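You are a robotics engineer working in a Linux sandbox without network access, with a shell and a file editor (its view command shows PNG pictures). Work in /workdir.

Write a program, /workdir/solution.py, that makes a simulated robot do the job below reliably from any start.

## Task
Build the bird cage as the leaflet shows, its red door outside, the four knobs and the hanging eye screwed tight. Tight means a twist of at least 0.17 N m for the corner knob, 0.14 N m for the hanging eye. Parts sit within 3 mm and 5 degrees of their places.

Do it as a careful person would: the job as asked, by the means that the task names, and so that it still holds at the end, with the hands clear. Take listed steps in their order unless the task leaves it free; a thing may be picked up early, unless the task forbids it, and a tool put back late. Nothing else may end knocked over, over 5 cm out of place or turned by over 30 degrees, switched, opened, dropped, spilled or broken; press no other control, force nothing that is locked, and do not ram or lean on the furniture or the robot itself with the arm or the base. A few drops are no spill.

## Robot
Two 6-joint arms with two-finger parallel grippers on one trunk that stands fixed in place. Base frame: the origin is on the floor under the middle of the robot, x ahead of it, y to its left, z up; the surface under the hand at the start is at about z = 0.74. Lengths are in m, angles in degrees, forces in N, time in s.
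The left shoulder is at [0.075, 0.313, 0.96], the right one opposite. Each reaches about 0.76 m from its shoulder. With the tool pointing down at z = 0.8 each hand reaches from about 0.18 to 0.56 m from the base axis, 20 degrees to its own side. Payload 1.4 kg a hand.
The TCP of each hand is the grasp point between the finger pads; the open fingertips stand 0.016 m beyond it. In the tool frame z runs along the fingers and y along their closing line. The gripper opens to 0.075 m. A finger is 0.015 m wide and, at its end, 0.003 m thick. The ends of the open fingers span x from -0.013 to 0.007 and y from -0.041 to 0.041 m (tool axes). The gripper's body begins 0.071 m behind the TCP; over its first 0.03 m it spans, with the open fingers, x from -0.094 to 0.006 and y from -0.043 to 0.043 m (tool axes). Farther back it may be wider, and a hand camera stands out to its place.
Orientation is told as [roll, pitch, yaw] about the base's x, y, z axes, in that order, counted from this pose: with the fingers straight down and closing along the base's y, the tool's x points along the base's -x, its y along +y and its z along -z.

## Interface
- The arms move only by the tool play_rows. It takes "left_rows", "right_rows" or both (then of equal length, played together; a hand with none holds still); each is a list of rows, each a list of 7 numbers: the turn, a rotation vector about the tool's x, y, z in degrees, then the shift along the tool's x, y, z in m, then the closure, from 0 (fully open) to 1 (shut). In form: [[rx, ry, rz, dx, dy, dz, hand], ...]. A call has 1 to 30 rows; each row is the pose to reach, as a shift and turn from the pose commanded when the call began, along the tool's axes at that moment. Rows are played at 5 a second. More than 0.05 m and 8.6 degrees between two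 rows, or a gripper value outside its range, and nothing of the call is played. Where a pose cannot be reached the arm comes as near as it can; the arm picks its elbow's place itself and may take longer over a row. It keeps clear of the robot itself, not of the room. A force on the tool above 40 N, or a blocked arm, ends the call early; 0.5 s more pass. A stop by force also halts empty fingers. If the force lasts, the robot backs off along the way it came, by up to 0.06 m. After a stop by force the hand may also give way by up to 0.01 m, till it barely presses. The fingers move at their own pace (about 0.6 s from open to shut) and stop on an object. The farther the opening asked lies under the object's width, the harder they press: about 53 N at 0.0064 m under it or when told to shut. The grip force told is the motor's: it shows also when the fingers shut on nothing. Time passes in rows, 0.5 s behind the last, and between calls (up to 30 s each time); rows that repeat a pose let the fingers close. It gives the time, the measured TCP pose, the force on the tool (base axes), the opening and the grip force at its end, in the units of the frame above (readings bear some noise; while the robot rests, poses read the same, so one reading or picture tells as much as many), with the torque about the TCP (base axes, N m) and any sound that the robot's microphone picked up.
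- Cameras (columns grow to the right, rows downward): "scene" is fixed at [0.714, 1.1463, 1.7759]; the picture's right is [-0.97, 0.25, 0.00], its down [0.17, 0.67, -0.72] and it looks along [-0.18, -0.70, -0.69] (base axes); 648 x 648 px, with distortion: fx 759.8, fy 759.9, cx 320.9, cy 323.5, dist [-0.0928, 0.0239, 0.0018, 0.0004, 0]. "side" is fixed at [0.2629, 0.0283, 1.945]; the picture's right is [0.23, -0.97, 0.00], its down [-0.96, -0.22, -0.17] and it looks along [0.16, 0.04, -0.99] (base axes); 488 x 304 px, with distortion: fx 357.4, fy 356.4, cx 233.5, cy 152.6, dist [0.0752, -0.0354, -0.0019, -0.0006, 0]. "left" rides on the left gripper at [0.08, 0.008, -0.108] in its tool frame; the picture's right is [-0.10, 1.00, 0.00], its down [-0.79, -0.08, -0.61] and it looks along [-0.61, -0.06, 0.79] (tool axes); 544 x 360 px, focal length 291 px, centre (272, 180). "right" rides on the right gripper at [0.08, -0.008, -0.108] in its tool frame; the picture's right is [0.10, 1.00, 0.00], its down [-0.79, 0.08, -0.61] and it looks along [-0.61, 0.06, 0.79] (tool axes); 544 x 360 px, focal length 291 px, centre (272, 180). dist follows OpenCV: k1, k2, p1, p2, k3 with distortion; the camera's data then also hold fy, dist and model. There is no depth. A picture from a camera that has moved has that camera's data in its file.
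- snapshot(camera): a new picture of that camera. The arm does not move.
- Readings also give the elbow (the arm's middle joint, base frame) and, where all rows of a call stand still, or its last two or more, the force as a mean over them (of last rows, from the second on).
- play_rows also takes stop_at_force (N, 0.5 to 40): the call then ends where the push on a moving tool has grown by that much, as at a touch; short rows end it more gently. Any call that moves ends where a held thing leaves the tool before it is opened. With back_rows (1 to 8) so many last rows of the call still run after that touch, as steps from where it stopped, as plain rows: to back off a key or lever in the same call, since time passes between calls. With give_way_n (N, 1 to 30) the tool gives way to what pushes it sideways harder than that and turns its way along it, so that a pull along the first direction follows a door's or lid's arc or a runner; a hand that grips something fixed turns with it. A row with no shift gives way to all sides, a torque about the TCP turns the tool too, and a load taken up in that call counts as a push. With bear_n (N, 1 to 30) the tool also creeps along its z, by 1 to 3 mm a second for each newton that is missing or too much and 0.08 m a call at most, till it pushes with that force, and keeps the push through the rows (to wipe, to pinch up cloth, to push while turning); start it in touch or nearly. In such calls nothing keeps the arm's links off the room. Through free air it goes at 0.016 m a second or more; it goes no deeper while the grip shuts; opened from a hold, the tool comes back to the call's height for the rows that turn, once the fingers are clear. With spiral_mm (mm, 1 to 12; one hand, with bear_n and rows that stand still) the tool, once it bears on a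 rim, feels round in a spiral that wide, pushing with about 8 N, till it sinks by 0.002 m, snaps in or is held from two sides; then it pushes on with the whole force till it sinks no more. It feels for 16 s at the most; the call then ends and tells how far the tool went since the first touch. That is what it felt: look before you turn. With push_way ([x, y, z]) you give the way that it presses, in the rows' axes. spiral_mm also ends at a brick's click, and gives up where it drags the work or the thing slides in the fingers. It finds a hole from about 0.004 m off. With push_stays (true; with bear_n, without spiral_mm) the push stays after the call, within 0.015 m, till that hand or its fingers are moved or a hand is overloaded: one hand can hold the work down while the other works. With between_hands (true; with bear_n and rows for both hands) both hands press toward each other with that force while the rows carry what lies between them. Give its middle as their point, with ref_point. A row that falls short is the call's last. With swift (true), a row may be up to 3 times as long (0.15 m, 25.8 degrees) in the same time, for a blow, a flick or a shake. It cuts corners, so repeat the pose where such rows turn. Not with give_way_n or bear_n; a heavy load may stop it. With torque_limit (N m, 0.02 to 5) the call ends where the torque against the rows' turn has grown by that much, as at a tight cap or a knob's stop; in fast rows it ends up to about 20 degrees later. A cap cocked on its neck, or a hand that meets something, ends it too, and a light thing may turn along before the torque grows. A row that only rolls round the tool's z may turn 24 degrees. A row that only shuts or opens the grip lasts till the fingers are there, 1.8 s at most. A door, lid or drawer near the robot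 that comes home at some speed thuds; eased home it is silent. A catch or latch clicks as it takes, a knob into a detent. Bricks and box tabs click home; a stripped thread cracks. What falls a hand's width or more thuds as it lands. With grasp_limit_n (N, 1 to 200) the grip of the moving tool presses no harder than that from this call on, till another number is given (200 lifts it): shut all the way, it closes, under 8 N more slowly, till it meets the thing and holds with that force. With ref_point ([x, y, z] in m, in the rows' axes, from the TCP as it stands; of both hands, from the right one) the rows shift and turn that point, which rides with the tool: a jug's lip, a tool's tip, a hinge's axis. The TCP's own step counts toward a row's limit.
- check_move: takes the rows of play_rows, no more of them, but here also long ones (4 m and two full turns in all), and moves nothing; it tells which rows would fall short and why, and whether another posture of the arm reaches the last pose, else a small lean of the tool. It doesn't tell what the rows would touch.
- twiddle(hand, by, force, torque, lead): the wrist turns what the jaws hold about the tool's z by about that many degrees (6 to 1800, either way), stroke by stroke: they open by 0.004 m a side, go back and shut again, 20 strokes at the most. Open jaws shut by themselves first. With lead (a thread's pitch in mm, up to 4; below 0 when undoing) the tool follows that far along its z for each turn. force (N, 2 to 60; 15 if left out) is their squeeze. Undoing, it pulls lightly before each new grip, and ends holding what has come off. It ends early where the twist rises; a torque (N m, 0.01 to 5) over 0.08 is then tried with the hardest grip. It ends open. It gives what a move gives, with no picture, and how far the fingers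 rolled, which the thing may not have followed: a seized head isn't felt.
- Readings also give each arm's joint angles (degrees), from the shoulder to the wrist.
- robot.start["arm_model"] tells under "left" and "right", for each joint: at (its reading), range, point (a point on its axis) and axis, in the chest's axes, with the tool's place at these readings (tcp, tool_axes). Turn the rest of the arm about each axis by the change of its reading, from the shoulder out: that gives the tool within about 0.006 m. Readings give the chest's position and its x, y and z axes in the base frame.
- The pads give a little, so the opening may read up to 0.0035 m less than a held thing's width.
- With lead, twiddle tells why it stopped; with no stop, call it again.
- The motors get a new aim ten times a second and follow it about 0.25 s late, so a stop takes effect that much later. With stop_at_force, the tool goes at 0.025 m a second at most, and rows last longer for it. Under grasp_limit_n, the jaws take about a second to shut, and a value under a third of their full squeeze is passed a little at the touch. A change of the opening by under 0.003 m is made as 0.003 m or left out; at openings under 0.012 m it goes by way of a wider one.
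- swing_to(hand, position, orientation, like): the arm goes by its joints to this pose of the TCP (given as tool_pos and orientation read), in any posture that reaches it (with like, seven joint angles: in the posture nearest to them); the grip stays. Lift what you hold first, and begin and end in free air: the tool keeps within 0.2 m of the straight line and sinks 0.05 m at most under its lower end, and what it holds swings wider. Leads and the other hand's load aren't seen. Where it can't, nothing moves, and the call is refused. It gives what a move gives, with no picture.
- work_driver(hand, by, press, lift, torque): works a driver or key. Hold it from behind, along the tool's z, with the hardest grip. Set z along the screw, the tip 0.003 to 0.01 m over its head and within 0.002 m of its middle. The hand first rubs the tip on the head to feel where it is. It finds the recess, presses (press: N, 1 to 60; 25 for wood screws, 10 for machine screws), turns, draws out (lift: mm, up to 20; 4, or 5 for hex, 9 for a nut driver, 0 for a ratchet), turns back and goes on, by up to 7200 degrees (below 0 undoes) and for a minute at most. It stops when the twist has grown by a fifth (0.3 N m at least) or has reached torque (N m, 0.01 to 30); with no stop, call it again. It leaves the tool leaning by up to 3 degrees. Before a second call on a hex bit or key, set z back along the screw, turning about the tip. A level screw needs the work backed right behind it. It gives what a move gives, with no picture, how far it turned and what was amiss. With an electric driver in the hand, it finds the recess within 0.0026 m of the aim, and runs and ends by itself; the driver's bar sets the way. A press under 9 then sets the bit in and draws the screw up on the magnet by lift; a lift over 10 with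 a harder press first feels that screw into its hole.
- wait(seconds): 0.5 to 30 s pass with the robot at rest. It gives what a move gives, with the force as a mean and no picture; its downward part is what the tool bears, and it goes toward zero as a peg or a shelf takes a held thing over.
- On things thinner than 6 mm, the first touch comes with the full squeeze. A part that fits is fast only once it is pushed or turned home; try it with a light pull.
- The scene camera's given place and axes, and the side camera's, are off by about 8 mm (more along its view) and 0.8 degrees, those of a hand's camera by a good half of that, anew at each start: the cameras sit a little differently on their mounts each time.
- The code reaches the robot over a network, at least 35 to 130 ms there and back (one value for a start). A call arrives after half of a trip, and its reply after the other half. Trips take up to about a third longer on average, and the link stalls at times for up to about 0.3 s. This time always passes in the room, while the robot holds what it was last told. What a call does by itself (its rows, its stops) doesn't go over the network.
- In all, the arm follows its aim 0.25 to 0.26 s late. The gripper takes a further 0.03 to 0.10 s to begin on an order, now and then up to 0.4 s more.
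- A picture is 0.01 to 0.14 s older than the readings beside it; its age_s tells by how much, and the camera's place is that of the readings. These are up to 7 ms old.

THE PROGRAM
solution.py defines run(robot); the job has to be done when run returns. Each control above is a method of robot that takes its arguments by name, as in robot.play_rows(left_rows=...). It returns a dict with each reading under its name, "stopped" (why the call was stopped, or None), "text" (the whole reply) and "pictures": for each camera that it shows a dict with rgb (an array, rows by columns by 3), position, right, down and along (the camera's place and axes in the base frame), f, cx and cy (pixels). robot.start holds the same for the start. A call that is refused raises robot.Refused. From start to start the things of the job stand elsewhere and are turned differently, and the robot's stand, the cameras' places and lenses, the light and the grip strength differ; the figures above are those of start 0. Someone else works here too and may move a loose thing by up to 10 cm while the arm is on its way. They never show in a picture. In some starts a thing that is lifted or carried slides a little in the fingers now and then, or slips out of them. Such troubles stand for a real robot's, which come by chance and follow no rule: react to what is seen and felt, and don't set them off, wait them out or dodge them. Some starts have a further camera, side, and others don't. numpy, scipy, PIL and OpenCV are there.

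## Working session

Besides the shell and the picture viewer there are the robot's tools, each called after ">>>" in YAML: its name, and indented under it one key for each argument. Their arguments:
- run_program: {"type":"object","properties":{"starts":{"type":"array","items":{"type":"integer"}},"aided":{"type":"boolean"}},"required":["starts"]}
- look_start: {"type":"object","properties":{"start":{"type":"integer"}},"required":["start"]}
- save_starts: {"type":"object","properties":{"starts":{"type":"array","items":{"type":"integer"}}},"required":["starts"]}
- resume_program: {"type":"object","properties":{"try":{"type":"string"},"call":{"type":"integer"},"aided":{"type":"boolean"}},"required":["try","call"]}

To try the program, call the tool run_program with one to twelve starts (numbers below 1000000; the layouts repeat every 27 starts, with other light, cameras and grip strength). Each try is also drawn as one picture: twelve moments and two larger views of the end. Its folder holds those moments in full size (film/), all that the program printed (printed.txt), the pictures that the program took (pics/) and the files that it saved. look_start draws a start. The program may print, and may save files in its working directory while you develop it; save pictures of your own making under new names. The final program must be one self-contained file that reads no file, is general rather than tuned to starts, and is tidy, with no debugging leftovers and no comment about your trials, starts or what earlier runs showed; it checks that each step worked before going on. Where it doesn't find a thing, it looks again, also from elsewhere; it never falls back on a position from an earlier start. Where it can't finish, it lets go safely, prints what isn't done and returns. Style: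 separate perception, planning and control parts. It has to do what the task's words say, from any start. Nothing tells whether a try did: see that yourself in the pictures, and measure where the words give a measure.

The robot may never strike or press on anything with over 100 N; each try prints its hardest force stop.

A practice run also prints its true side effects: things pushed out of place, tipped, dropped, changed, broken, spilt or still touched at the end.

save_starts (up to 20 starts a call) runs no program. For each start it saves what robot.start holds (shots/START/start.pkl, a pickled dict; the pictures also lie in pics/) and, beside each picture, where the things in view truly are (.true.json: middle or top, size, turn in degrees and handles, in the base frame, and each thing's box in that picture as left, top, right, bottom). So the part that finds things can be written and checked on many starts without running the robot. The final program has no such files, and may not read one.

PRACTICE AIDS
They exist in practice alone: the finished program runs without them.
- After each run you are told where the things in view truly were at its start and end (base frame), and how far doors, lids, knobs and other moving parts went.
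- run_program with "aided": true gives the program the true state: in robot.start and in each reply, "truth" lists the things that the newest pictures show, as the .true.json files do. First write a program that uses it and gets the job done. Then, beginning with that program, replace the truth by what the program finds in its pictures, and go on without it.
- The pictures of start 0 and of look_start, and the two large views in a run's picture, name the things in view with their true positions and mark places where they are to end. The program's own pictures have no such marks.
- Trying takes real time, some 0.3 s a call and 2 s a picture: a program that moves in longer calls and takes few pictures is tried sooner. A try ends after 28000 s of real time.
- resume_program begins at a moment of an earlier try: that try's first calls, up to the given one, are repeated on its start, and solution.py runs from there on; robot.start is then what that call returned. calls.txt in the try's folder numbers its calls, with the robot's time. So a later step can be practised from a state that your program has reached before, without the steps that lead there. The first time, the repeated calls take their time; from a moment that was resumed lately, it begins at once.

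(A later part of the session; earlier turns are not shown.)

>>> run_program:
  starts: [280,281,282,284,285,286,288,289,290,291,292,293]
  aided: true

```text
start 280: the program ran to its end; ended at 3597 s after 1341 calls; force stops 0; side effects: none; picture: runs/053_start280/film.png
truly, at the start (base frame, m): cage base middle [0.657, -0.047, 0.838], turned 81.0 degrees; cage floor insert middle [0.521, -0.306, 0.753], turned -95.0 degrees; short cage panel middle [0.5, 0.23, 0.823], turned -90.0 degrees; short cage panel middle [0.56, 0.23, 0.823], turned -90.0 degrees; doorway cage panel middle [0.615, 0.23, 0.823], turned -90.0 degrees; long cage panel middle [0.68, 0.23, 0.823], turned -90.0 degrees; cage door middle [0.401, 0.381, 0.748], turned -116.0 degrees; corner post middle [0.43, 0.315, 0.828], turned -90.0 degrees; corner post middle [0.43, 0.258, 0.828], turned -90.0 degrees; corner post middle [0.43, 0.201, 0.828], turned -90.0 degrees; corner post middle [0.43, 0.144, 0.828], turned -90.0 degrees; perch middle [0.48, 0.378, 0.787], turned -90.0 degrees; seed cup middle [0.551, -0.455, 0.755], turned 103.0 degrees; perch middle [0.56, 0.378, 0.787], turned -90.0 degrees; seed cup middle [0.391, -0.497, 0.755], turned -59.0 degrees; cage roof middle [0.694, -0.359, 0.771], turned 92.0 degrees
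truly, at the end (base frame, m): cage base middle [0.415, -0.031, 0.838], turned 71.0 degrees; cage floor insert middle [0.414, -0.031, 0.768], turned -109.0 degrees; short cage panel middle [0.447, 0.064, 0.838], turned -19.0 degrees; short cage panel middle [0.384, -0.126, 0.838], turned 161.0 degrees; doorway cage panel middle [0.345, -0.006, 0.838], turned -109.0 degrees; long cage panel middle [0.481, -0.055, 0.838], turned -109.0 degrees; cage door middle [0.334, -0.002, 0.808], turned -109.0 degrees; corner post middle [0.382, 0.086, 0.835], turned -109.0 degrees; corner post middle [0.317, -0.103, 0.835], turned -109.0 degrees; corner post middle [0.514, 0.041, 0.835], turned 162.0 degrees; corner post middle [0.449, -0.149, 0.835], turned -19.0 degrees; perch middle [0.403, 0.002, 0.798], turned 160.0 degrees; seed cup middle [0.463, 0.015, 0.774], turned 174.0 degrees; perch middle [0.426, -0.065, 0.798], turned 162.0 degrees; seed cup middle [0.366, -0.078, 0.774], turned 98.0 degrees; cage roof middle [0.416, -0.031, 0.946], turned 71.0 degrees
The cage is built; its knobs and its eye are tight.

start 281: the program ran to its end; ended at 3656 s after 1379 calls; force stops 0; side effects: none; picture: runs/053_start281/film.png
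truly, at the start (base frame, m): cage base middle [0.56, 0.093, 0.838], turned -92.0 degrees; cage floor insert middle [0.428, -0.178, 0.753], turned -95.0 degrees; short cage panel middle [0.5, 0.38, 0.823], turned -90.0 degrees; short cage panel middle [0.56, 0.38, 0.823], turned -90.0 degrees; doorway cage panel middle [0.615, 0.38, 0.823], turned -90.0 degrees; long cage panel middle [0.68, 0.38, 0.823], turned -90.0 degrees; cage door middle [0.427, 0.61, 0.745], turned -150.0 degrees; corner post middle [0.43, 0.465, 0.828], turned -90.0 degrees; corner post middle [0.43, 0.408, 0.828], turned -90.0 degrees; corner post middle [0.43, 0.351, 0.828], turned -90.0 degrees; corner post middle [0.43, 0.294, 0.828], turned -90.0 degrees; perch middle [0.48, 0.528, 0.787], turned -90.0 degrees; seed cup middle [0.367, -0.366, 0.755], turned -41.0 degrees; perch middle [0.56, 0.528, 0.787], turned -90.0 degrees; seed cup middle [0.57, -0.387, 0.755], turned 84.0 degrees; cage roof middle [0.614, -0.178, 0.771], turned -90.0 degrees
truly, at the end (base frame, m): cage base middle [0.411, 0.002, 0.838], turned -109.0 degrees; cage floor insert middle [0.411, 0.001, 0.768], turned -109.0 degrees; short cage panel middle [0.445, 0.096, 0.838], turned 161.0 degrees; short cage panel middle [0.38, -0.093, 0.838], turned 161.0 degrees; doorway cage panel middle [0.341, 0.027, 0.838], turned -109.0 degrees; long cage panel middle [0.479, -0.022, 0.838], turned -109.0 degrees; cage door middle [0.331, 0.031, 0.808], turned -109.0 degrees; corner post middle [0.378, 0.119, 0.835], turned -109.0 degrees; corner post middle [0.511, 0.074, 0.835], turned 165.0 degrees; corner post middle [0.445, -0.116, 0.835], turned 156.0 degrees; perch middle [0.423, -0.033, 0.798], turned 161.0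 degrees; seed cup middle [0.363, -0.046, 0.774], turned 117.0 degrees; perch middle [0.399, 0.035, 0.798], turned 161.0 degrees; seed cup middle [0.459, 0.048, 0.774], turned 115.0 degrees; cage roof middle [0.412, 0.001, 0.946], turned -109.0 degrees; corner knob middle [0.51, 0.074, 0.938], turned 126.0 degrees
The cage is built; its knobs and its eye are tight.

start 282: the program ran to its end; ended at 3350 s after 1237 calls; force stops 0; side effects: none; picture: runs/053_start282/film.png
truly, at the start (base frame, m): cage base middle [0.512, 0.052, 0.838], turned 167.0 degrees; cage floor insert middle [0.317, -0.303, 0.753], turned -80.0 degrees; short cage panel middle [0.4, 0.33, 0.823], turned -90.0 degrees; short cage panel middle [0.46, 0.33, 0.823], turned -90.0 degrees; doorway cage panel middle [0.515, 0.33, 0.823], turned -90.0 degrees; long cage panel middle [0.58, 0.33, 0.823], turned -90.0 degrees; cage door middle [0.379, 0.211, 0.75], turned 160.0 degrees; corner post middle [0.33, 0.415, 0.828], turned -90.0 degrees; corner post middle [0.33, 0.358, 0.828], turned -90.0 degrees; corner post middle [0.33, 0.301, 0.828], turned -90.0 degrees; corner post middle [0.33, 0.244, 0.828], turned -90.0 degrees; perch middle [0.38, 0.478, 0.787], turned -90.0 degrees; seed cup middle [0.497, -0.413, 0.755], turned 175.0 degrees; perch middle [0.46, 0.478, 0.787], turned -90.0 degrees; seed cup middle [0.443, -0.418, 0.755], turned -24.0 degrees; cage roof middle [0.542, -0.225, 0.771], turned -76.0 degrees
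truly, at the end (base frame, m): cage base middle [0.394, 0.025, 0.838], turned -110.0 degrees; cage floor insert middle [0.393, 0.026, 0.768], turned -110.0 degrees; short cage panel middle [0.429, 0.118, 0.838], turned 160.0 degrees; short cage panel middle [0.359, -0.069, 0.838], turned 160.0 degrees; doorway cage panel middle [0.323, 0.05, 0.838], turned -110.0 degrees; long cage panel middle [0.46, 0.0, 0.838], turned -110.0 degrees; cage door middle [0.312, 0.054, 0.808], turned -110.0 degrees; corner post middle [0.363, 0.143, 0.835], turned 160.0 degrees; corner post middle [0.293, -0.045, 0.835], turned -110.0 degrees; corner post middle [0.495, 0.094, 0.835], turned 161.0 degrees; corner post middle [0.425, -0.094, 0.835], turned -113.0 degrees; perch middle [0.404, -0.008, 0.798], turned 160.0 degrees; seed cup middle [0.443, 0.071, 0.774], turned -161.0 degrees; perch middle [0.383, 0.059, 0.798], turned 160.0 degrees; seed cup middle [0.343, -0.019, 0.774], turned 102.0 degrees; cage roof middle [0.394, 0.024, 0.946], turned 70.0 degrees
The cage is built; its knobs and its eye are tight.

start 284: the program ran to its end; ended at 3620 s after 1312 calls; force stops 0; side effects: none; picture: runs/053_start284/film.png
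truly, at the start (base frame, m): cage base middle [0.481, 0.085, 0.838], turned -93.0 degrees; cage floor insert middle [0.313, -0.248, 0.753], turned 82.0 degrees; short cage panel middle [0.4, 0.33, 0.823], turned -90.0 degrees; short cage panel middle [0.46, 0.33, 0.823], turned -90.0 degrees; doorway cage panel middle [0.515, 0.33, 0.823], turned -90.0 degrees; long cage panel middle [0.58, 0.33, 0.823], turned -90.0 degrees; cage door middle [0.71, 0.305, 0.745], turned -162.0 degrees; corner post middle [0.33, 0.415, 0.828], turned -90.0 degrees; corner post middle [0.33, 0.358, 0.828], turned -90.0 degrees; corner post middle [0.33, 0.301, 0.828], turned -90.0 degrees; corner post middle [0.33, 0.244, 0.828], turned -90.0 degrees; perch middle [0.38, 0.478, 0.787], turned -90.0 degrees; seed cup middle [0.474, -0.427, 0.755], turned 35.0 degrees; perch middle [0.46, 0.478, 0.787], turned -90.0 degrees; seed cup middle [0.277, -0.427, 0.755], turned 137.0 degrees; cage roof middle [0.551, -0.21, 0.771], turned 121.0 degrees
truly, at the end (base frame, m): cage base middle [0.407, 0.05, 0.838], turned -148.0 degrees; cage floor insert middle [0.406, 0.05, 0.768], turned 33.0 degrees; short cage panel middle [0.491, 0.104, 0.838], turned 122.0 degrees; short cage panel middle [0.322, -0.005, 0.838], turned 122.0 degrees; doorway cage panel middle [0.366, 0.113, 0.838], turned -148.0 degrees; long cage panel middle [0.445, -0.011, 0.838], turned -148.0 degrees; cage door middle [0.359, 0.123, 0.808], turned -148.0 degrees; corner post middle [0.454, 0.163, 0.835], turned 122.0 degrees; corner post middle [0.284, 0.055, 0.835], turned -147.0 degrees; corner post middle [0.529, 0.044, 0.835], turned 126.0 degrees; corner post middle [0.36, -0.064, 0.835], turned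 -148.0 degrees; perch middle [0.394, 0.016, 0.798], turned 122.0 degrees; seed cup middle [0.474, 0.057, 0.774], turned 37.0 degrees; perch middle [0.418, 0.083, 0.798], turned 122.0 degrees; cage roof middle [0.406, 0.05, 0.946], turned -148.0 degrees; corner knob middle [0.454, 0.162, 0.938], turned -148.0 degrees
The cage is built; its knobs and its eye are tight.

start 285: the program ran to its end; ended at 3864 s after 1514 calls; force stops 0; side effects: none; picture: runs/053_start285/film.png
truly, at the start (base frame, m): cage base middle [0.523, 0.156, 0.838], turned 13.0 degrees; cage floor insert middle [0.378, -0.158, 0.753], turned 5.0 degrees; short cage panel middle [0.45, 0.43, 0.823], turned -90.0 degrees; short cage panel middle [0.51, 0.43, 0.823], turned -90.0 degrees; doorway cage panel middle [0.565, 0.43, 0.823], turned -90.0 degrees; long cage panel middle [0.63, 0.43, 0.823], turned -90.0 degrees; cage door middle [0.737, 0.459, 0.745], turned 150.0 degrees; corner post middle [0.38, 0.515, 0.828], turned -90.0 degrees; corner post middle [0.38, 0.458, 0.828], turned -90.0 degrees; corner post middle [0.38, 0.401, 0.828], turned -90.0 degrees; corner post middle [0.38, 0.344, 0.828], turned -90.0 degrees; perch middle [0.43, 0.578, 0.787], turned -90.0 degrees; seed cup middle [0.383, -0.278, 0.755], turned -125.0 degrees; perch middle [0.51, 0.578, 0.787], turned -90.0 degrees; seed cup middle [0.361, -0.025, 0.755], turned -81.0 degrees; cage roof middle [0.644, -0.182, 0.771], turned 21.0 degrees
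truly, at the end (base frame, m): cage base middle [0.405, 0.008, 0.838], turned 38.0 degrees; cage floor insert middle [0.404, 0.009, 0.768], turned 39.0 degrees; short cage panel middle [0.483, 0.071, 0.838], turned 128.0 degrees; short cage panel middle [0.326, -0.054, 0.838], turned 129.0 degrees; doorway cage panel middle [0.358, 0.066, 0.838], turned -141.0 degrees; long cage panel middle [0.449, -0.047, 0.838], turned -142.0 degrees; cage door middle [0.35, 0.075, 0.808], turned -141.0 degrees; corner post middle [0.44, 0.125, 0.835], turned -142.0 degrees; corner post middle [0.283, 0.001, 0.835], turned 128.0 degrees; corner post middle [0.527, 0.016, 0.835], turned 133.0 degrees; corner post middle [0.37, -0.109, 0.835], turned 124.0 degrees; perch middle [0.396, -0.026, 0.798], turned 128.0 degrees; seed cup middle [0.47, 0.023, 0.774], turned -170.0 degrees; perch middle [0.412, 0.044, 0.798], turned 129.0 degrees; seed cup middle [0.338, -0.004, 0.774], turned -135.0 degrees; cage roof middle [0.405, 0.008, 0.946], turned 39.0 degrees
The cage is built; its knobs and its eye are tight.

start 286: the program ran to its end; ended at 3678 s after 1408 calls; force stops 0; side effects: none; picture: runs/053_start286/film.png
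truly, at the start (base frame, m): cage base middle [0.649, -0.037, 0.838], turned 110.0 degrees; cage floor insert middle [0.433, -0.284, 0.753], turned -87.0 degrees; short cage panel middle [0.5, 0.23, 0.823], turned -90.0 degrees; short cage panel middle [0.56, 0.23, 0.823], turned -90.0 degrees; doorway cage panel middle [0.615, 0.23, 0.823], turned -90.0 degrees; long cage panel middle [0.68, 0.23, 0.823], turned -90.0 degrees; cage door middle [0.444, 0.404, 0.75], turned -11.0 degrees; corner post middle [0.43, 0.315, 0.828], turned -90.0 degrees; corner post middle [0.43, 0.258, 0.828], turned -90.0 degrees; corner post middle [0.43, 0.201, 0.828], turned -90.0 degrees; corner post middle [0.43, 0.144, 0.828], turned -90.0 degrees; perch middle [0.48, 0.378, 0.787], turned -90.0 degrees; seed cup middle [0.455, -0.435, 0.755], turned -22.0 degrees; perch middle [0.56, 0.378, 0.787], turned -90.0 degrees; seed cup middle [0.631, -0.553, 0.755], turned 34.0 degrees; cage roof middle [0.649, -0.331, 0.771], turned -76.0 degrees
truly, at the end (base frame, m): cage base middle [0.415, -0.031, 0.838], turned 70.0 degrees; cage floor insert middle [0.415, -0.03, 0.768], turned -110.0 degrees; short cage panel middle [0.45, 0.063, 0.838], turned -20.0 degrees; short cage panel middle [0.381, -0.125, 0.838], turned 159.0 degrees; doorway cage panel middle [0.346, -0.005, 0.838], turned -110.0 degrees; long cage panel middle [0.482, -0.056, 0.838], turned -111.0 degrees; cage door middle [0.335, 0.0, 0.808], turned -110.0 degrees; corner post middle [0.385, 0.088, 0.835], turned -110.0 degrees; corner post middle [0.315, -0.101, 0.835], turned -110.0 degrees; corner post middle [0.516, 0.038, 0.835], turned 161.0 degrees; corner post middle [0.446, -0.15, 0.835], turned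 -21.0 degrees; perch middle [0.404, 0.003, 0.798], turned 159.0 degrees; seed cup middle [0.365, -0.076, 0.774], turned 138.0 degrees; perch middle [0.426, -0.064, 0.798], turned 160.0 degrees; seed cup middle [0.465, 0.015, 0.774], turned 98.0 degrees; cage roof middle [0.416, -0.031, 0.946], turned -110.0 degrees
The cage is built; its knobs and its eye are tight.

start 288: the program ran to its end; ended at 3537 s after 1286 calls; force stops 0; side effects: none; picture: runs/053_start288/film.png
truly, at the start (base frame, m): cage base middle [0.508, 0.024, 0.838], turned -94.0 degrees; cage floor insert middle [0.365, -0.255, 0.753], turned -91.0 degrees; short cage panel middle [0.45, 0.28, 0.823], turned -90.0 degrees; short cage panel middle [0.51, 0.28, 0.823], turned -90.0 degrees; doorway cage panel middle [0.565, 0.28, 0.823], turned -90.0 degrees; long cage panel middle [0.63, 0.28, 0.823], turned -90.0 degrees; cage door middle [0.659, 0.463, 0.75], turned -22.0 degrees; corner post middle [0.38, 0.365, 0.828], turned -90.0 degrees; corner post middle [0.38, 0.308, 0.828], turned -90.0 degrees; corner post middle [0.38, 0.251, 0.828], turned -90.0 degrees; corner post middle [0.38, 0.194, 0.828], turned -90.0 degrees; perch middle [0.43, 0.428, 0.787], turned -90.0 degrees; seed cup middle [0.39, -0.5, 0.755], turned 81.0 degrees; perch middle [0.51, 0.428, 0.787], turned -90.0 degrees; seed cup middle [0.379, -0.416, 0.755], turned -96.0 degrees; cage roof middle [0.598, -0.293, 0.771], turned -80.0 degrees
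truly, at the end (base frame, m): cage base middle [0.4, -0.003, 0.838], turned -109.0 degrees; cage floor insert middle [0.4, -0.003, 0.768], turned -109.0 degrees; short cage panel middle [0.433, 0.092, 0.838], turned -19.0 degrees; short cage panel middle [0.368, -0.097, 0.838], turned 161.0 degrees; doorway cage panel middle [0.33, 0.02, 0.838], turned -109.0 degrees; long cage panel middle [0.467, -0.026, 0.838], turned -109.0 degrees; cage door middle [0.319, 0.024, 0.808], turned -109.0 degrees; corner post middle [0.367, 0.114, 0.835], turned -109.0 degrees; corner post middle [0.302, -0.076, 0.835], turned -109.0 degrees; corner post middle [0.499, 0.069, 0.835], turned -107.0 degrees; corner post middle [0.435, -0.121, 0.835], turned -108.0 degrees; perch middle [0.412, -0.037, 0.798], turned 162.0 degrees; seed cup middle [0.448, 0.044, 0.774], turned 151.0 degrees; perch middle [0.388, 0.031, 0.798], turned -20.0 degrees; seed cup middle [0.351, -0.049, 0.774], turned 65.0 degrees; cage roof middle [0.4, -0.002, 0.946], turned -109.0 degrees
The cage is built; its knobs and its eye are tight.

start 289: the program ran to its end; ended at 3595 s after 1344 calls; force stops 0; side effects: none; picture: runs/053_start289/film.png
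truly, at the start (base frame, m): cage base middle [0.501, 0.031, 0.838], turned -85.0 degrees; cage floor insert middle [0.401, -0.181, 0.753], turned 6.0 degrees; short cage panel middle [0.45, 0.28, 0.823], turned -90.0 degrees; short cage panel middle [0.51, 0.28, 0.823], turned -90.0 degrees; doorway cage panel middle [0.565, 0.28, 0.823], turned -90.0 degrees; long cage panel middle [0.63, 0.28, 0.823], turned -90.0 degrees; cage door middle [0.54, 0.529, 0.745], turned -147.0 degrees; corner post middle [0.38, 0.365, 0.828], turned -90.0 degrees; corner post middle [0.38, 0.308, 0.828], turned -90.0 degrees; corner post middle [0.38, 0.251, 0.828], turned -90.0 degrees; corner post middle [0.38, 0.194, 0.828], turned -90.0 degrees; perch middle [0.43, 0.428, 0.787], turned -90.0 degrees; seed cup middle [0.662, -0.458, 0.755], turned 175.0 degrees; perch middle [0.51, 0.428, 0.787], turned -90.0 degrees; seed cup middle [0.361, -0.37, 0.755], turned 169.0 degrees; cage roof middle [0.608, -0.287, 0.771], turned -88.0 degrees
truly, at the end (base frame, m): cage base middle [0.407, 0.017, 0.838], turned -128.0 degrees; cage floor insert middle [0.407, 0.016, 0.768], turned 52.0 degrees; short cage panel middle [0.469, 0.095, 0.838], turned -38.0 degrees; short cage panel middle [0.345, -0.063, 0.838], turned 141.0 degrees; doorway cage panel middle [0.348, 0.063, 0.838], turned -128.0 degrees; long cage panel middle [0.462, -0.028, 0.838], turned -128.0 degrees; cage door middle [0.339, 0.07, 0.808], turned -128.0 degrees; corner post middle [0.415, 0.139, 0.835], turned -128.0 degrees; corner post middle [0.29, -0.018, 0.835], turned -128.0 degrees; corner post middle [0.524, 0.051, 0.835], turned -132.0 degrees; corner post middle [0.4, -0.105, 0.835], turned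 -129.0 degrees; perch middle [0.406, -0.02, 0.798], turned 142.0 degrees; seed cup middle [0.468, 0.044, 0.774], turned 176.0 degrees; perch middle [0.407, 0.052, 0.798], turned 142.0 degrees; seed cup middle [0.346, -0.012, 0.774], turned -43.0 degrees; cage roof middle [0.407, 0.017, 0.946], turned -129.0 degrees
The cage is built; its knobs and its eye are tight.

start 290: the program ran to its end; ended at 3349 s after 1251 calls; force stops 0; side effects: none; picture: runs/053_start290/film.png
truly, at the start (base frame, m): cage base middle [0.47, 0.065, 0.838], turned -90.0 degrees; cage floor insert middle [0.318, -0.207, 0.753], turned -87.0 degrees; short cage panel middle [0.4, 0.33, 0.823], turned -90.0 degrees; short cage panel middle [0.46, 0.33, 0.823], turned -90.0 degrees; doorway cage panel middle [0.515, 0.33, 0.823], turned -90.0 degrees; long cage panel middle [0.58, 0.33, 0.823], turned -90.0 degrees; cage door middle [0.488, 0.579, 0.745], turned -169.0 degrees; corner post middle [0.33, 0.415, 0.828], turned -90.0 degrees; corner post middle [0.33, 0.358, 0.828], turned -90.0 degrees; corner post middle [0.33, 0.301, 0.828], turned -90.0 degrees; corner post middle [0.33, 0.244, 0.828], turned -90.0 degrees; perch middle [0.38, 0.478, 0.787], turned -90.0 degrees; seed cup middle [0.298, 0.005, 0.755], turned 37.0 degrees; perch middle [0.46, 0.478, 0.787], turned -90.0 degrees; seed cup middle [0.623, -0.427, 0.755], turned -36.0 degrees; cage roof middle [0.558, -0.169, 0.771], turned -176.0 degrees
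truly, at the end (base frame, m): cage base middle [0.393, 0.017, 0.838], turned -110.0 degrees; cage floor insert middle [0.392, 0.017, 0.768], turned -111.0 degrees; short cage panel middle [0.428, 0.111, 0.838], turned 159.0 degrees; short cage panel middle [0.358, -0.077, 0.838], turned 160.0 degrees; doorway cage panel middle [0.323, 0.044, 0.838], turned -111.0 degrees; long cage panel middle [0.459, -0.008, 0.838], turned -110.0 degrees; cage door middle [0.313, 0.048, 0.808], turned -111.0 degrees; corner post middle [0.363, 0.135, 0.835], turned 161.0 degrees; corner post middle [0.292, -0.052, 0.835], turned -111.0 degrees; corner post middle [0.494, 0.086, 0.835], turned 160.0 degrees; corner post middle [0.424, -0.102, 0.835], turned -111.0 degrees; perch middle [0.403, -0.017, 0.798], turned 160.0 degrees; seed cup middle [0.342, -0.027, 0.774], turned -161.0 degrees; perch middle [0.382, 0.051, 0.798], turned 161.0 degrees; seed cup middle [0.443, 0.063, 0.774], turned -7.0 degrees; cage roof middle [0.393, 0.018, 0.946], turned 70.0 degrees
The cage is built; its knobs and its eye are tight.

start 291: the program ran to its end; ended at 3694 s after 1321 calls; force stops 0; side effects: none; picture: runs/053_start291/film.png
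truly, at the start (base frame, m): cage base middle [0.52, 0.015, 0.838], turned -90.0 degrees; cage floor insert middle [0.37, -0.22, 0.753], turned -95.0 degrees; short cage panel middle [0.45, 0.28, 0.823], turned -90.0 degrees; short cage panel middle [0.51, 0.28, 0.823], turned -90.0 degrees; doorway cage panel middle [0.565, 0.28, 0.823], turned -90.0 degrees; long cage panel middle [0.63, 0.28, 0.823], turned -90.0 degrees; cage door middle [0.654, 0.447, 0.75], turned -27.0 degrees; corner post middle [0.38, 0.365, 0.828], turned -90.0 degrees; corner post middle [0.38, 0.308, 0.828], turned -90.0 degrees; corner post middle [0.38, 0.251, 0.828], turned -90.0 degrees; corner post middle [0.38, 0.194, 0.828], turned -90.0 degrees; perch middle [0.43, 0.428, 0.787], turned -90.0 degrees; seed cup middle [0.66, -0.482, 0.755], turned 130.0 degrees; perch middle [0.51, 0.428, 0.787], turned -90.0 degrees; seed cup middle [0.377, -0.371, 0.755], turned 137.0 degrees; cage roof middle [0.593, -0.281, 0.771], turned -83.0 degrees
truly, at the end (base frame, m): cage base middle [0.397, 0.018, 0.838], turned -109.0 degrees; cage floor insert middle [0.397, 0.018, 0.768], turned -109.0 degrees; short cage panel middle [0.43, 0.113, 0.838], turned -19.0 degrees; short cage panel middle [0.366, -0.077, 0.838], turned 161.0 degrees; doorway cage panel middle [0.327, 0.042, 0.838], turned -109.0 degrees; long cage panel middle [0.465, -0.005, 0.838], turned -109.0 degrees; cage door middle [0.316, 0.046, 0.808], turned -109.0 degrees; corner post middle [0.364, 0.136, 0.835], turned -109.0 degrees; corner post middle [0.299, -0.054, 0.835], turned -109.0 degrees; corner post middle [0.496, 0.091, 0.835], turned -104.0 degrees; corner post middle [0.432, -0.1, 0.835], turned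 -112.0 degrees; perch middle [0.409, -0.016, 0.798], turned 161.0 degrees; seed cup middle [0.445, 0.064, 0.774], turned -163.0 degrees; perch middle [0.385, 0.051, 0.798], turned -19.0 degrees; seed cup middle [0.348, -0.029, 0.774], turned -106.0 degrees; cage roof middle [0.397, 0.018, 0.946], turned -109.0 degrees
The cage is built; its knobs and its eye are tight.

start 292: the program ran to its end; ended at 3527 s after 1325 calls; force stops 0; side effects: none; picture: runs/053_start292/film.png
truly, at the start (base frame, m): cage base middle [0.664, -0.063, 0.838], turned 7.0 degrees; cage floor insert middle [0.442, -0.284, 0.753], turned -94.0 degrees; short cage panel middle [0.5, 0.23, 0.823], turned -90.0 degrees; short cage panel middle [0.56, 0.23, 0.823], turned -90.0 degrees; doorway cage panel middle [0.615, 0.23, 0.823], turned -90.0 degrees; long cage panel middle [0.68, 0.23, 0.823], turned -90.0 degrees; cage door middle [0.548, 0.113, 0.751], turned 97.0 degrees; corner post middle [0.43, 0.315, 0.828], turned -90.0 degrees; corner post middle [0.43, 0.258, 0.828], turned -90.0 degrees; corner post middle [0.43, 0.201, 0.828], turned -90.0 degrees; corner post middle [0.43, 0.144, 0.828], turned -90.0 degrees; perch middle [0.48, 0.378, 0.787], turned -90.0 degrees; seed cup middle [0.422, -0.49, 0.755], turned -152.0 degrees; perch middle [0.56, 0.378, 0.787], turned -90.0 degrees; seed cup middle [0.445, -0.573, 0.755], turned -164.0 degrees; cage roof middle [0.632, -0.336, 0.771], turned -91.0 degrees
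truly, at the end (base frame, m): cage base middle [0.415, -0.04, 0.838], turned 70.0 degrees; cage floor insert middle [0.414, -0.039, 0.768], turned -109.0 degrees; short cage panel middle [0.448, 0.054, 0.838], turned -19.0 degrees; short cage panel middle [0.383, -0.134, 0.838], turned 160.0 degrees; doorway cage panel middle [0.345, -0.014, 0.838], turned -110.0 degrees; long cage panel middle [0.482, -0.064, 0.838], turned -109.0 degrees; cage door middle [0.335, -0.01, 0.808], turned -110.0 degrees; corner post middle [0.383, 0.078, 0.835], turned -110.0 degrees; corner post middle [0.316, -0.111, 0.835], turned -109.0 degrees; corner post middle [0.515, 0.031, 0.835], turned 160.0 degrees; corner post middle [0.448, -0.158, 0.835], turned -112.0 degrees; perch middle [0.403, -0.005, 0.798], turned 161.0 degrees; seed cup middle [0.366, -0.085, 0.774], turned 4.0 degrees; perch middle [0.426, -0.073, 0.798], turned 160.0 degrees; seed cup middle [0.463, 0.007, 0.774], turned -92.0 degrees; cage roof middle [0.415, -0.039, 0.946], turned -109.0 degrees
The cage is built; its knobs and its eye are tight.

start 293: the program ran to its end; ended at 3479 s after 1279 calls; force stops 0; side effects: none; picture: runs/053_start293/film.png
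truly, at the start (base frame, m): cage base middle [0.634, -0.029, 0.838], turned 0.0 degrees; cage floor insert middle [0.445, -0.235, 0.753], turned -90.0 degrees; short cage panel middle [0.5, 0.28, 0.823], turned -90.0 degrees; short cage panel middle [0.56, 0.28, 0.823], turned -90.0 degrees; doorway cage panel middle [0.615, 0.28, 0.823], turned -90.0 degrees; long cage panel middle [0.68, 0.28, 0.823], turned -90.0 degrees; cage door middle [0.396, 0.431, 0.75], turned 112.0 degrees; corner post middle [0.43, 0.365, 0.828], turned -90.0 degrees; corner post middle [0.43, 0.308, 0.828], turned -90.0 degrees; corner post middle [0.43, 0.251, 0.828], turned -90.0 degrees; corner post middle [0.43, 0.194, 0.828], turned -90.0 degrees; perch middle [0.48, 0.428, 0.787], turned -90.0 degrees; seed cup middle [0.451, -0.421, 0.755], turned 75.0 degrees; perch middle [0.56, 0.428, 0.787], turned -90.0 degrees; seed cup middle [0.694, -0.496, 0.755], turned -164.0 degrees; cage roof middle [0.639, -0.301, 0.771], turned -103.0 degrees
truly, at the end (base frame, m): cage base middle [0.414, 0.004, 0.838], turned 69.0 degrees; cage floor insert middle [0.413, 0.003, 0.768], turned -111.0 degrees; short cage panel middle [0.45, 0.097, 0.838], turned -21.0 degrees; short cage panel middle [0.379, -0.09, 0.838], turned 159.0 degrees; doorway cage panel middle [0.344, 0.029, 0.838], turned -111.0 degrees; long cage panel middle [0.48, -0.022, 0.838], turned -111.0 degrees; cage door middle [0.333, 0.033, 0.808], turned -111.0 degrees; corner post middle [0.384, 0.122, 0.835], turned -111.0 degrees; corner post middle [0.312, -0.065, 0.835], turned -111.0 degrees; corner post middle [0.515, 0.072, 0.835], turned 159.0 degrees; corner post middle [0.444, -0.115, 0.835], turned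 -111.0 degrees; perch middle [0.424, -0.031, 0.798], turned 159.0 degrees; seed cup middle [0.363, -0.042, 0.774], turned -173.0 degrees; perch middle [0.402, 0.037, 0.798], turned 159.0 degrees; seed cup middle [0.463, 0.049, 0.774], turned -133.0 degrees; cage roof middle [0.415, 0.004, 0.946], turned -111.0 degrees
The cage is built; its knobs and its eye are tight.
```

```bash
cd /workdir/runs; for d in 053_*; do echo "== $d"; grep -E "POSTS" $d/log.txt | cut -c1-200; done
```

```text
== 053_start280
[380] POSTS [None, None, None, 2] 70.0
[414] POSTS [None, 2, None, 2] 70.0
[418] POSTS [None, 3, None, 2] 70.0
[444] POSTS [None, 3, 0, 2] 70.0
[448] POSTS [None, 2, 0, 2] 70.0
[474] POSTS [0, 2, 0, 2] 70.0
[555] POSTS [0, 2, 1, 2] 70.0
[556] POSTS [0, 2, 1, 0] 70.0
[557] POSTS [0, 2, 2, 0] 70.0
[560] POSTS [0, 2, 1, 0] 70.0
[627] POSTS [0, 0, 1, 0] 70.0
[628] POSTS [0, 0, 1, 1] 70.0
[631] POSTS [0, 0, 1, 0] 70.0
[632] POSTS [0, 1, 1, 1] 70.0
[633] POSTS [0, 1, 1, 0] 70.0
[677] POSTS [-1, 1, 1, 0] 70.0
[678] POSTS [-4, 1, 1, 0] 70.0
[683] POSTS [1, 1, 1, 0] 70.0
[684] POSTS [0, 1, 0, -1] 71.0
[823] POSTS [0, 1, 0, 0] 71.0
[824] POSTS [0, 1, 0, -1] 71.0
[917] POSTS [0, 1, 0, 0] 71.0
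[929] POSTS [1, 1, 1, 0] 71.0
[931] POSTS [0, 1, 0, 0] 71.0
[971] POSTS [0, 1, 1, 0] 71.0
[984] POSTS [0, 1, 0, 0] 71.0
== 053_start281
[416] POSTS [None, None, None, 2] -108.0
[449] POSTS [None, 2, None, 2] -108.0
[479] POSTS [None, 2, 2, 2] -108.0
[509] POSTS [1, 2, 2, 2] -108.0
[543] POSTS [0, 2, 2, 2] -108.0
[544] POSTS [0, 1, 2, 2] -108.0
[584] POSTS [0, 1, 1, 2] -108.0
[589] POSTS [0, 1, 0, 1] -108.0
[593] POSTS [0, 1, 1, 1] -108.0
[632] POSTS [0, 0, 1, 1] -108.0
[637] POSTS [0, 0, 1, 0] -108.0
[641] POSTS [0, 0, 1, -5] -108.0
[642] POSTS [0, 3, 1, -5] -108.0
[684] POSTS [0, 3, 0, -5] -108.0
[691] POSTS [-1, 4, 0, -5] -107.0
[740] POSTS [0, 4, 0, -5] -107.0
[912] POSTS [0, 3, 0, -5] -108.0
[917] POSTS [0, 3, -1, -5] -108.0
[919] POSTS [0, 4, 0, -5] -109.0
[949] POSTS [0, 3, 0, -5] -109.0
[1257] POSTS [0, 4, 0, -5] -109.0
== 053_start282
[385] POSTS [None, None, None, 1] -110.0
[416] POSTS [None, 2, None, 1] -110.0
[447] POSTS [None, 2, 1, 1] -110.0
[478] POSTS [1, 2, 1, 1] -110.0
[518] POSTS [-1, 3, 1, 1] -110.0
[550] POSTS [-1, 3, 1, 0] -110.0
[552] POSTS [-1, 3, 0, 1] -110.0
[595] POSTS [-1, 2, 0, 1] -110.0
[598] POSTS [-1, 1, 0, 1] -110.0
[600] POSTS [-1, -1, 0, 2] -110.0
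[601] POSTS [-1, -1, 0, 1] -110.0
[605] POSTS [-1, 0, 0, 2] -110.0
[606] POSTS [-1, 1, 0, 1] -110.0
[607] POSTS [-1, 1, 0, -2] -110.0
[647] POSTS [-3, 1, 0, -2] -110.0
[648] POSTS [-3, 1, 1, -2] -110.0
[651] POSTS [0, 1, 0, -2] -110.0
[652] POSTS [0, 1, 0, -3] -109.0
[694] POSTS [0, 1, -1, -3] -109.0
[700] POSTS [0, 1, 0, -3] -109.0
[819] POSTS [0, 0, 0, -3] -109.0
[824] POSTS [0, 1, 0, -3] -109.0
[827] POSTS [0, 0, 0, -3] -109.0
[878] POSTS [0, 0, -1, -3] -109.0
[892] POSTS [1, 1, 0, -2] -110.0
[897] POSTS [0, 1, 0, -2] -110.0
[1231] POSTS [0, 1, 0, -3] -110.0
== 053_start284
[387] POSTS [None, None, None, 0] -110.0
[420] POSTS [None, 2, None, 0] -110.0
[451] POSTS [None, 2, 0, 0] -110.0
[482] POSTS [0, 2, 0, 0] -110.0
[514] POSTS [-1, 2, 0, 0] -110.0
[515] POSTS [-2, 2, 0, 0] -110.0
[542] POSTS [-2, 2, -1, 0] -110.0
[547] POSTS [-2, 2, -1, 4] -110.0
[590] POSTS [-2, 2, -1, 3] -110.0
[594] POSTS [-2, 1, -1, 3] -110.0
[595] POSTS [-2, -1, -1, 2] -110.0
[598] POSTS [-2, 0, -1, 0] -110.0
[600] POSTS [-2, 3, -1, -1] -110.0
[639] POSTS [-2, 3, 0, -1] -110.0
[640] POSTS [-2, 3, 1, -1] -110.0
[643] POSTS [0, 3, 0, -1] -110.0
[900] POSTS [-1, 3, 0, -1] -109.0
[938] POSTS [0, 4, 1, 0] -110.0
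[1093] POSTS [0, 4, 0, 0] -110.0
[1117] POSTS [0, 4, 1, 0] -110.0
[1120] POSTS [0, 4, 0, 0] -110.0
[1122] POSTS [0, 4, 1, 0] -110.0
[1250] POSTS [0, 4, 0, 0] -139.0
[1268] POSTS [-1, 3, 0, -1] -139.0
[1285] POSTS [0, 4, 1, 0] -148.0
== 053_start285
[551] POSTS [None, None, None, 2] 70.0
[582] POSTS [None, 2, None, 2] 70.0
[617] POSTS [None, 2, 1, 2] 70.0
[621] POSTS [None, 2, 0, 2] 70.0
[647] POSTS [0, 2, 0, 2] 70.0
[714] POSTS [0, 2, -3, 4] 70.0
[763] POSTS [0, 2, -3, 3] 70.0
[764] POSTS [0, 1, -3, 2] 70.0
[767] POSTS [0, 3, -3, 0] 70.0
[768] POSTS [0, 0, -3, -5] 70.0
[769] POSTS [0, 5, -3, -5] 70.0
[811] POSTS [0, 5, -1, -5] 70.0
[814] POSTS [0, 5, 0, -5] 70.0
[815] POSTS [0, 5, 0, -6] 71.0
[863] POSTS [0, 5, -1, -6] 71.0
[994] POSTS [1, 6, 0, -4] 70.0
[999] POSTS [0, 5, 0, -5] 71.0
[1003] POSTS [0, 6, 0, -4] 70.0
[1006] POSTS [0, 6, 1, -4] 70.0
[1010] POSTS [0, 5, 0, -5] 71.0
[1013] POSTS [0, 6, 0, -4] 70.0
[1024] POSTS [1, 6, 1, -4] 70.0
[1029] POSTS [0, 6, 0, -4] 70.0
[1038] POSTS [1, 6, 0, -4] 70.0
[1041] POSTS [0, 6, 0, -4] 70.0
[1043] POSTS [0, 6, 1, -3] 70.0
[1048] POSTS [0, 6, 1, -4] 70.0
[1050] POSTS [0, 6, 0, -4] 70.0
[1055] POSTS [0, 6, 0, -3] 70.0
[1059] POSTS [0, 6, 1, -3] 70.0
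[1066] POSTS [0, 5, 0, -4] 70.0
[1072] POSTS [0, 6, 0, -3] 70.0
[1098] POSTS [0, 5, 0, -4] 70.0
[1330] POSTS [0, 5, 0, -3] 70.0
[1418] POSTS [0, 5, 0, -4] 70.0
== 053_start286
[363] POSTS [None, None, None, 0] 69.0
[397] POSTS [None, 1, None, 0] 69.0
[401] POSTS [None, 2, None, 0] 69.0
[430] POSTS [None, 2, 0, 0] 69.0
[460] POSTS [-1, 2, 0, 0] 69.0
[537] POSTS [-1, 2, 0, 3] 69.0
[590] POSTS [-1, 4, 0, 4] 69.0
[595] POSTS [-1, -1, 0, 0] 69.0
[596] POSTS [-1, 0, 0, 0] 69.0
[597] POSTS [-1, 1, 0, 0] 69.0
[636] POSTS [0, 1, -1, 0] 69.0
[677] POSTS [0, 1, 0, 0] 69.0
[678] POSTS [0, 2, 0, 0] 69.0
[679] POSTS [0, 1, 1, 0] 69.0
[872] POSTS [0, 1, 0, 0] 69.0
[1037] POSTS [0, 2, 1, 0] 69.0
[1060] POSTS [1, 2, 1, 0] 69.0
[1079] POSTS [0, 1, 0, -1] 70.0
[1081] POSTS [1, 2, 1, 0] 69.0
[1083] POSTS [0, 1, 0, -1] 70.0
[1097] POSTS [0, 1, 0, 0] 70.0
[1109] POSTS [0, 2, 0, 0] 70.0
[1114] POSTS [0, 1, 0, 0] 70.0
[1116] POSTS [0, 2, 1, 0] 70.0
[1370] POSTS [0, 2, 0, 0] 70.0
[1373] POSTS [0, 2, 1, 0] 70.0
[1382] POSTS [0, 2, 0, 0] 70.0
[1402] POSTS [0, 1, 0, -1] 70.0
== 053_start288
[348] POSTS [None, None, None, 0] -109.0
[387] POSTS [None, -2, None, 0] -109.0
[423] POSTS [None, -2, -1, 0] -109.0
[453] POSTS [1, -2, -1, 0] -109.0
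[486] POSTS [0, -2, -1, 0] -109.0
[491] POSTS [0, -1, -1, 0] -109.0
[536] POSTS [0, -1, 0, 0] -109.0
[540] POSTS [0, -1, 1, 0] -109.0
[588] POSTS [0, -1, 1, 1] -109.0
[591] POSTS [0, 0, 1, 0] -109.0
[593] POSTS [0, 2, 1, 1] -109.0
[636] POSTS [0, 2, 4, 1] -109.0
[641] POSTS [0, 2, 0, 1] -109.0
[642] POSTS [0, 1, 0, 0] -108.0
[690] POSTS [1, 1, 0, 0] -108.0
[758] POSTS [1, 1, 0, 1] -108.0
[761] POSTS [1, 1, 0, 0] -108.0
[775] POSTS [1, 1, 0, 1] -108.0
[787] POSTS [1, 2, 0, 1] -108.0
[789] POSTS [1, 1, 0, 1] -108.0
[796] POSTS [1, 2, 0, 1] -108.0
[844] POSTS [1, 1, 0, 1] -108.0
[881] POSTS [1, 1, 0, 0] -108.0
[886] POSTS [0, 1, -1, 0] -108.0
[888] POSTS [1, 2, 0, 1] -109.0
[914] POSTS [0, 2, 0, 1] -109.0
[1018] POSTS [0, 1, 0, 1] -109.0
[1123] POSTS [0, 2, 0, 1] -109.0
== 053_start289
[392] POSTS [None, None, None, 2] -109.0
[425] POSTS [None, -2, None, 2] -109.0
[461] POSTS [None, -2, 1, 2] -109.0
[502] POSTS [-1, -2, 1, 2] -109.0
[537] POSTS [-1, -1, 1, 2] -109.0
[582] POSTS [-1, -1, 1, 1] -109.0
[585] POSTS [-1, -1, 1, 0] -109.0
[586] POSTS [-1, -1, 0, -1] -109.0
[587] POSTS [-1, -1, -1, -2] -109.0
[632] POSTS [-1, -1, -1, 0] -109.0
[633] POSTS [-1, -2, -1, 0] -109.0
[634] POSTS [-1, -3, -1, 2] -109.0
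[637] POSTS [-1, -5, -1, 6] -109.0
[638] POSTS [-1, -5, -1, 0] -109.0
[639] POSTS [-1, -3, -1, -2] -109.0
[640] POSTS [-1, -3, -1, -1] -109.0
[680] POSTS [0, -3, -1, -1] -109.0
[685] POSTS [0, -3, 0, -1] -109.0
[689] POSTS [0, -3, 0, 0] -109.0
[852] POSTS [0, -3, 0, -1] -109.0
[854] POSTS [0, -3, 0, 0] -109.0
[861] POSTS [0, -3, 0, -1] -109.0
[915] POSTS [0, -3, 1, 0] -110.0
[929] POSTS [0, -3, 0, 0] -110.0
[931] POSTS [0, -3, 1, 0] -110.0
[937] POSTS [0, -3, 0, 0] -110.0
[1029] POSTS [0, -4, 0, -1] -109.0
[1032] POSTS [1, -3, 0, 0] -110.0
[1034] POSTS [0, -4, 0, -1] -109.0
[1036] POSTS [0, -3, 0, -1] -109.0
[1039] POSTS [0, -4, 0, -1] -109.0
[1041] POSTS [1, -3, 1, 0] -110.0
[1069] POSTS [0, -3, 1, 0] -110.0
[1072] POSTS [1, -3, 1, 0] -110.0
[1090] POSTS [0, -3, 1, 0] -110.0
[1127] POSTS [0, -3, 0, 0] -110.0
[1161] POSTS [0, -3, 0, -1] -109.0
[1182] POSTS [0, -3, 0, 0] -109.0
[1317] POSTS [0, -4, 0, -1] -128.0
== 053_start290
[393] POSTS [None, None, None, 0] -110.0
[425] POSTS [None, 1, None, 0] -110.0
[456] POSTS [None, 1, 0, 0] -110.0
[491] POSTS [-1, 1, 0, 0] -110.0
[558] POSTS [-1, 1, -4, 0] -110.0
[603] POSTS [-1, 0, -4, 0] -110.0
[608] POSTS [-1, 1, -4, 0] -110.0
[651] POSTS [-1, 1, -3, 0] -110.0
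[654] POSTS [-1, 1, -1, 0] -110.0
[656] POSTS [-2, 1, -1, 0] -110.0
[659] POSTS [0, 1, 0, 0] -110.0
[704] POSTS [1, 1, 0, 0] -110.0
[780] POSTS [1, 1, -1, 0] -110.0
[794] POSTS [1, 1, 0, 0] -110.0
[832] POSTS [1, 1, -1, 0] -110.0
[877] POSTS [1, 0, -1, 0] -110.0
[938] POSTS [1, 1, -1, 0] -110.0
[960] POSTS [1, 1, 0, 0] -110.0
[978] POSTS [2, 1, 0, 0] -110.0
[996] POSTS [1, 1, 0, 0] -110.0
[1025] POSTS [2, 1, 0, 0] -110.0
[1050] POSTS [1, 1, 0, 0] -110.0
[1078] POSTS [1, 1, -1, 0] -110.0
[1087] POSTS [1, 0, -1, 0] -110.0
[1092] POSTS [1, 1, -1, 0] -110.0
[1094] POSTS [1, 0, -1, 0] -110.0
[1116] POSTS [1, 0, -1, -1] -110.0
== 053_start291
[408] POSTS [None, None, None, 1] -108.0
[441] POSTS [None, -1, None, 1] -108.0
[474] POSTS [None, -1, -1, 1] -108.0
[504] POSTS [-1, -1, -1, 1] -108.0
[508] POSTS [0, -1, -1, 1] -108.0
[537] POSTS [0, 0, -1, 1] -108.0
[538] POSTS [-1, 1, -1, 1] -108.0
[583] POSTS [-1, 1, -1, -1] -108.0
[628] POSTS [-1, 0, -1, -1] -108.0
[629] POSTS [-1, 0, -1, 0] -108.0
[633] POSTS [-1, -1, -1, 1] -108.0
[634] POSTS [-1, 0, -1, 0] -108.0
[635] POSTS [-1, 5, -1, -4] -108.0
[673] POSTS [0, 5, -1, -4] -108.0
[678] POSTS [0, 5, 0, -4] -108.0
[679] POSTS [0, 6, 0, -3] -108.0
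[744] POSTS [1, 6, 0, -3] -108.0
[815] POSTS [0, 6, 0, -3] -108.0
[833] POSTS [1, 6, 0, -3] -108.0
[835] POSTS [0, 6, 0, -3] -108.0
[846] POSTS [1, 6, 0, -3] -108.0
[849] POSTS [0, 6, 0, -3] -108.0
[851] POSTS [0, 5, 0, -3] -108.0
[881] POSTS [0, 5, 0, -4] -108.0
[884] POSTS [0, 5, 0, -3] -108.0
[886] POSTS [0, 5, 0, -4] -108.0
[888] POSTS [0, 5, -1, -4] -108.0
[966] POSTS [0, 5, 0, -4] -108.0
[971] POSTS [0, 5, -1, -4] -108.0
[978] POSTS [0, 5, 0, -4] -108.0
[994] POSTS [0, 5, 0, -3] -108.0
[1072] POSTS [0, 5, 0, -4] -108.0
[1077] POSTS [0, 5, 0, -3] -108.0
[1079] POSTS [0, 5, 0, -4] -108.0
[1081] POSTS [0, 5, 0, -3] -108.0
[1082] POSTS [0, 5, 0, -4] -108.0
[1113] POSTS [0, 6, 0, -3] -108.0
[1136] POSTS [0, 5, 0, -4] -107.0
[1306] POSTS [0, 5, 0, -3] -109.0
== 053_start292
[364] POSTS [None, None, None, 1] 71.0
[397] POSTS [None, 2, None, 1] 71.0
[430] POSTS [None, 2, 0, 1] 71.0
[462] POSTS [0, 2, 0, 1] 71.0
[538] POSTS [0, 2, 0, 0] 71.0
[540] POSTS [0, 2, 1, 0] 71.0
[583] POSTS [0, 0, 1, 0] 71.0
[588] POSTS [0, 0, 1, 1] 71.0
[591] POSTS [0, 0, 1, 0] 71.0
[592] POSTS [0, 1, 1, -2] 71.0
[633] POSTS [-1, 1, 1, -2] 71.0
[638] POSTS [0, 1, 1, -2] 71.0
[639] POSTS [0, 0, 1, -3] 72.0
[640] POSTS [0, 0, 1, -2] 72.0
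[767] POSTS [0, 0, 1, -3] 72.0
[786] POSTS [0, 0, 1, -2] 72.0
[859] POSTS [0, 0, 0, -3] 72.0
[864] POSTS [1, 0, 1, -2] 71.0
[887] POSTS [0, 0, 1, -2] 71.0
[910] POSTS [0, 0, 0, -2] 71.0
[913] POSTS [0, 0, 1, -2] 71.0
[915] POSTS [0, 0, 0, -3] 71.0
[927] POSTS [0, -1, 0, -3] 71.0
[929] POSTS [0, 0, 1, -2] 70.0
[942] POSTS [0, -1, 0, -3] 71.0
[993] POSTS [1, 0, 1, -2] 70.0
[1020] POSTS [0, -1, 0, -3] 71.0
[1086] POSTS [1, 0, 1, -2] 70.0
[1232] POSTS [0, 0, 1, -2] 70.0
[1234] POSTS [1, 0, 1, -2] 70.0
[1251] POSTS [0, 0, 1, -2] 70.0
[1260] POSTS [1, 0, 1, -2] 70.0
[1278] POSTS [0, 0, 1, -2] 70.0
== 053_start293
[367] POSTS [None, None, None, 2] 70.0
[401] POSTS [None, 2, None, 2] 70.0
[432] POSTS [None, 2, -1, 2] 70.0
[462] POSTS [0, 2, -1, 2] 70.0
[544] POSTS [0, 2, 0, 1] 70.0
[595] POSTS [0, 2, 0, 0] 70.0
[597] POSTS [0, 1, 0, 0] 70.0
[600] POSTS [0, 0, 0, 0] 70.0
[647] POSTS [0, 1, 0, 0] 70.0
[648] POSTS [0, 0, 0, 0] 70.0
[690] POSTS [1, 0, 0, 0] 70.0
[794] POSTS [0, 0, 0, 0] 70.0
[801] POSTS [0, 0, 0, -1] 70.0
[815] POSTS [0, -1, 0, -1] 70.0
[831] POSTS [1, 0, 1, 0] 69.0
[833] POSTS [1, 0, 0, 0] 69.0
[895] POSTS [0, 0, 0, -1] 69.0
[1141] POSTS [0, 0, 0, 0] 69.0
[1156] POSTS [1, 0, 0, 0] 69.0
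[1245] POSTS [0, 0, 0, 0] 69.0
```

```bash
cd /workdir/runs; for d in 053_*; do echo "== $d stirred $(grep -c stirred $d/log.txt) hovers $(grep -c hover $d/log.txt)"; grep -E "TROUBLE" $d/log.txt | cut -c1-160; done
```

```text
== 053_start280 stirred 2 hovers 25
[62] TROUBLE the knob 2 does not sit in the fingers as planned 
[85] TROUBLE the knob 3 is not as it was thought to be 
[93] TROUBLE the right hand does not get to the knob 3 
[1153] TROUBLE there is no way to bring the eye to its place 
[1164] TROUBLE the right hand missed the eye 
[1297] TROUBLE the eye is not as it was thought to be 
== 053_start281 stirred 2 hovers 21
[65] TROUBLE the knob 1 is not as it was thought to be 
[105] TROUBLE there is no way to set the knob 3 aside 
[107] TROUBLE there is no way to set the knob 3 aside 
[108] TROUBLE there is no way to set the knob 3 aside 
[140] TROUBLE there is no way to set the tray aside 
[142] TROUBLE there is no way to set the tray aside 
[200] TROUBLE the knob 1 is not as it was thought to be 
== 053_start282 stirred 4 hovers 23
[78] TROUBLE the knob 2 has turned in the fingers 
[368] TROUBLE the post 1 does not sit in the fingers as planned 
== 053_start284 stirred 2 hovers 20
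[95] TROUBLE the right hand missed the knob 3 
[183] TROUBLE the knob 1 has turned in the fingers 
[648] TROUBLE there is no way to bring the door to its place 
[1047] TROUBLE there is no way to bring the knob 1 to its place 
== 053_start285 stirred 7 hovers 41
[56] TROUBLE the knob 1 is not as it was thought to be 
[62] TROUBLE the knob 1 is not as it was thought to be 
[272] TROUBLE the tray does not go in 
[334] TROUBLE the tray does not go in 
[819] TROUBLE there is no way to bring the door to its place 
[833] TROUBLE the door does not sit in the fingers as planned 
[922] TROUBLE there is no way to bring the knob 4 to its place 
== 053_start286 stirred 3 hovers 23
[642] TROUBLE the doorway or its seat has moved 
[920] TROUBLE the left arm was stopped: it would meet the robot 
[1127] TROUBLE there is no way to bring the knob 1 to its place 
[1139] TROUBLE the knob 1 is not where it was 
[1164] TROUBLE there is no way to bring the knob 1 to its place 
== 053_start288 stirred 4 hovers 23
[56] TROUBLE there is no way to set the knob 1 aside 
[57] TROUBLE there is no way to set the knob 1 aside 
[62] TROUBLE the knob 1 is not as it was thought to be 
[131] TROUBLE the right hand missed the knob 1 
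[147] TROUBLE there is no way to set the knob 1 aside 
[148] TROUBLE there is no way to set the knob 1 aside 
[646] TROUBLE there is no way to bring the door to its place 
[660] TROUBLE the door does not sit in the fingers as planned 
[1060] TROUBLE there is no way to bring the knob 1 to its place 
[1062] TROUBLE there is no way to set the knob 1 aside 
[1074] TROUBLE there is no way to bring the knob 1 to its place 
== 053_start289 stirred 4 hovers 24
[185] TROUBLE the tray is not as it was thought to be 
[693] TROUBLE there is no way to bring the door to its place 
[716] TROUBLE the left arm cannot reach 
== 053_start290 stirred 1 hovers 22
== 053_start291 stirred 2 hovers 20
[61] TROUBLE the knob 1 is not as it was thought to be 
[72] TROUBLE the right hand missed the knob 1 
[90] TROUBLE there is no way to set the knob 1 aside 
[94] TROUBLE the knob 2 is not as it was thought to be 
[172] TROUBLE there is no way to set the knob 1 aside 
[176] TROUBLE there is no way to set the knob 1 aside 
[190] TROUBLE the knob 1 has turned in the fingers 
[683] TROUBLE there is no way to bring the door to its place 
[687] TROUBLE there is no way to bring the door to its place 
[698] TROUBLE the door does not sit in the fingers as planned 
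[1281] TROUBLE the eye is not as it was thought to be 
== 053_start292 stirred 4 hovers 20
[91] TROUBLE the knob 3 is not as it was thought to be 
[1166] TROUBLE the eye has turned in the fingers 
[1187] TROUBLE the right arm was stopped: stopped in row 5 (right hand): the held thing left the tool; the commanded pose is now the measured one 
== 053_start293 stirred 3 hovers 22
[79] TROUBLE the knob 3 is not as it was thought to be 
[1061] TROUBLE there is no way to bring the knob 2 to its place 
```

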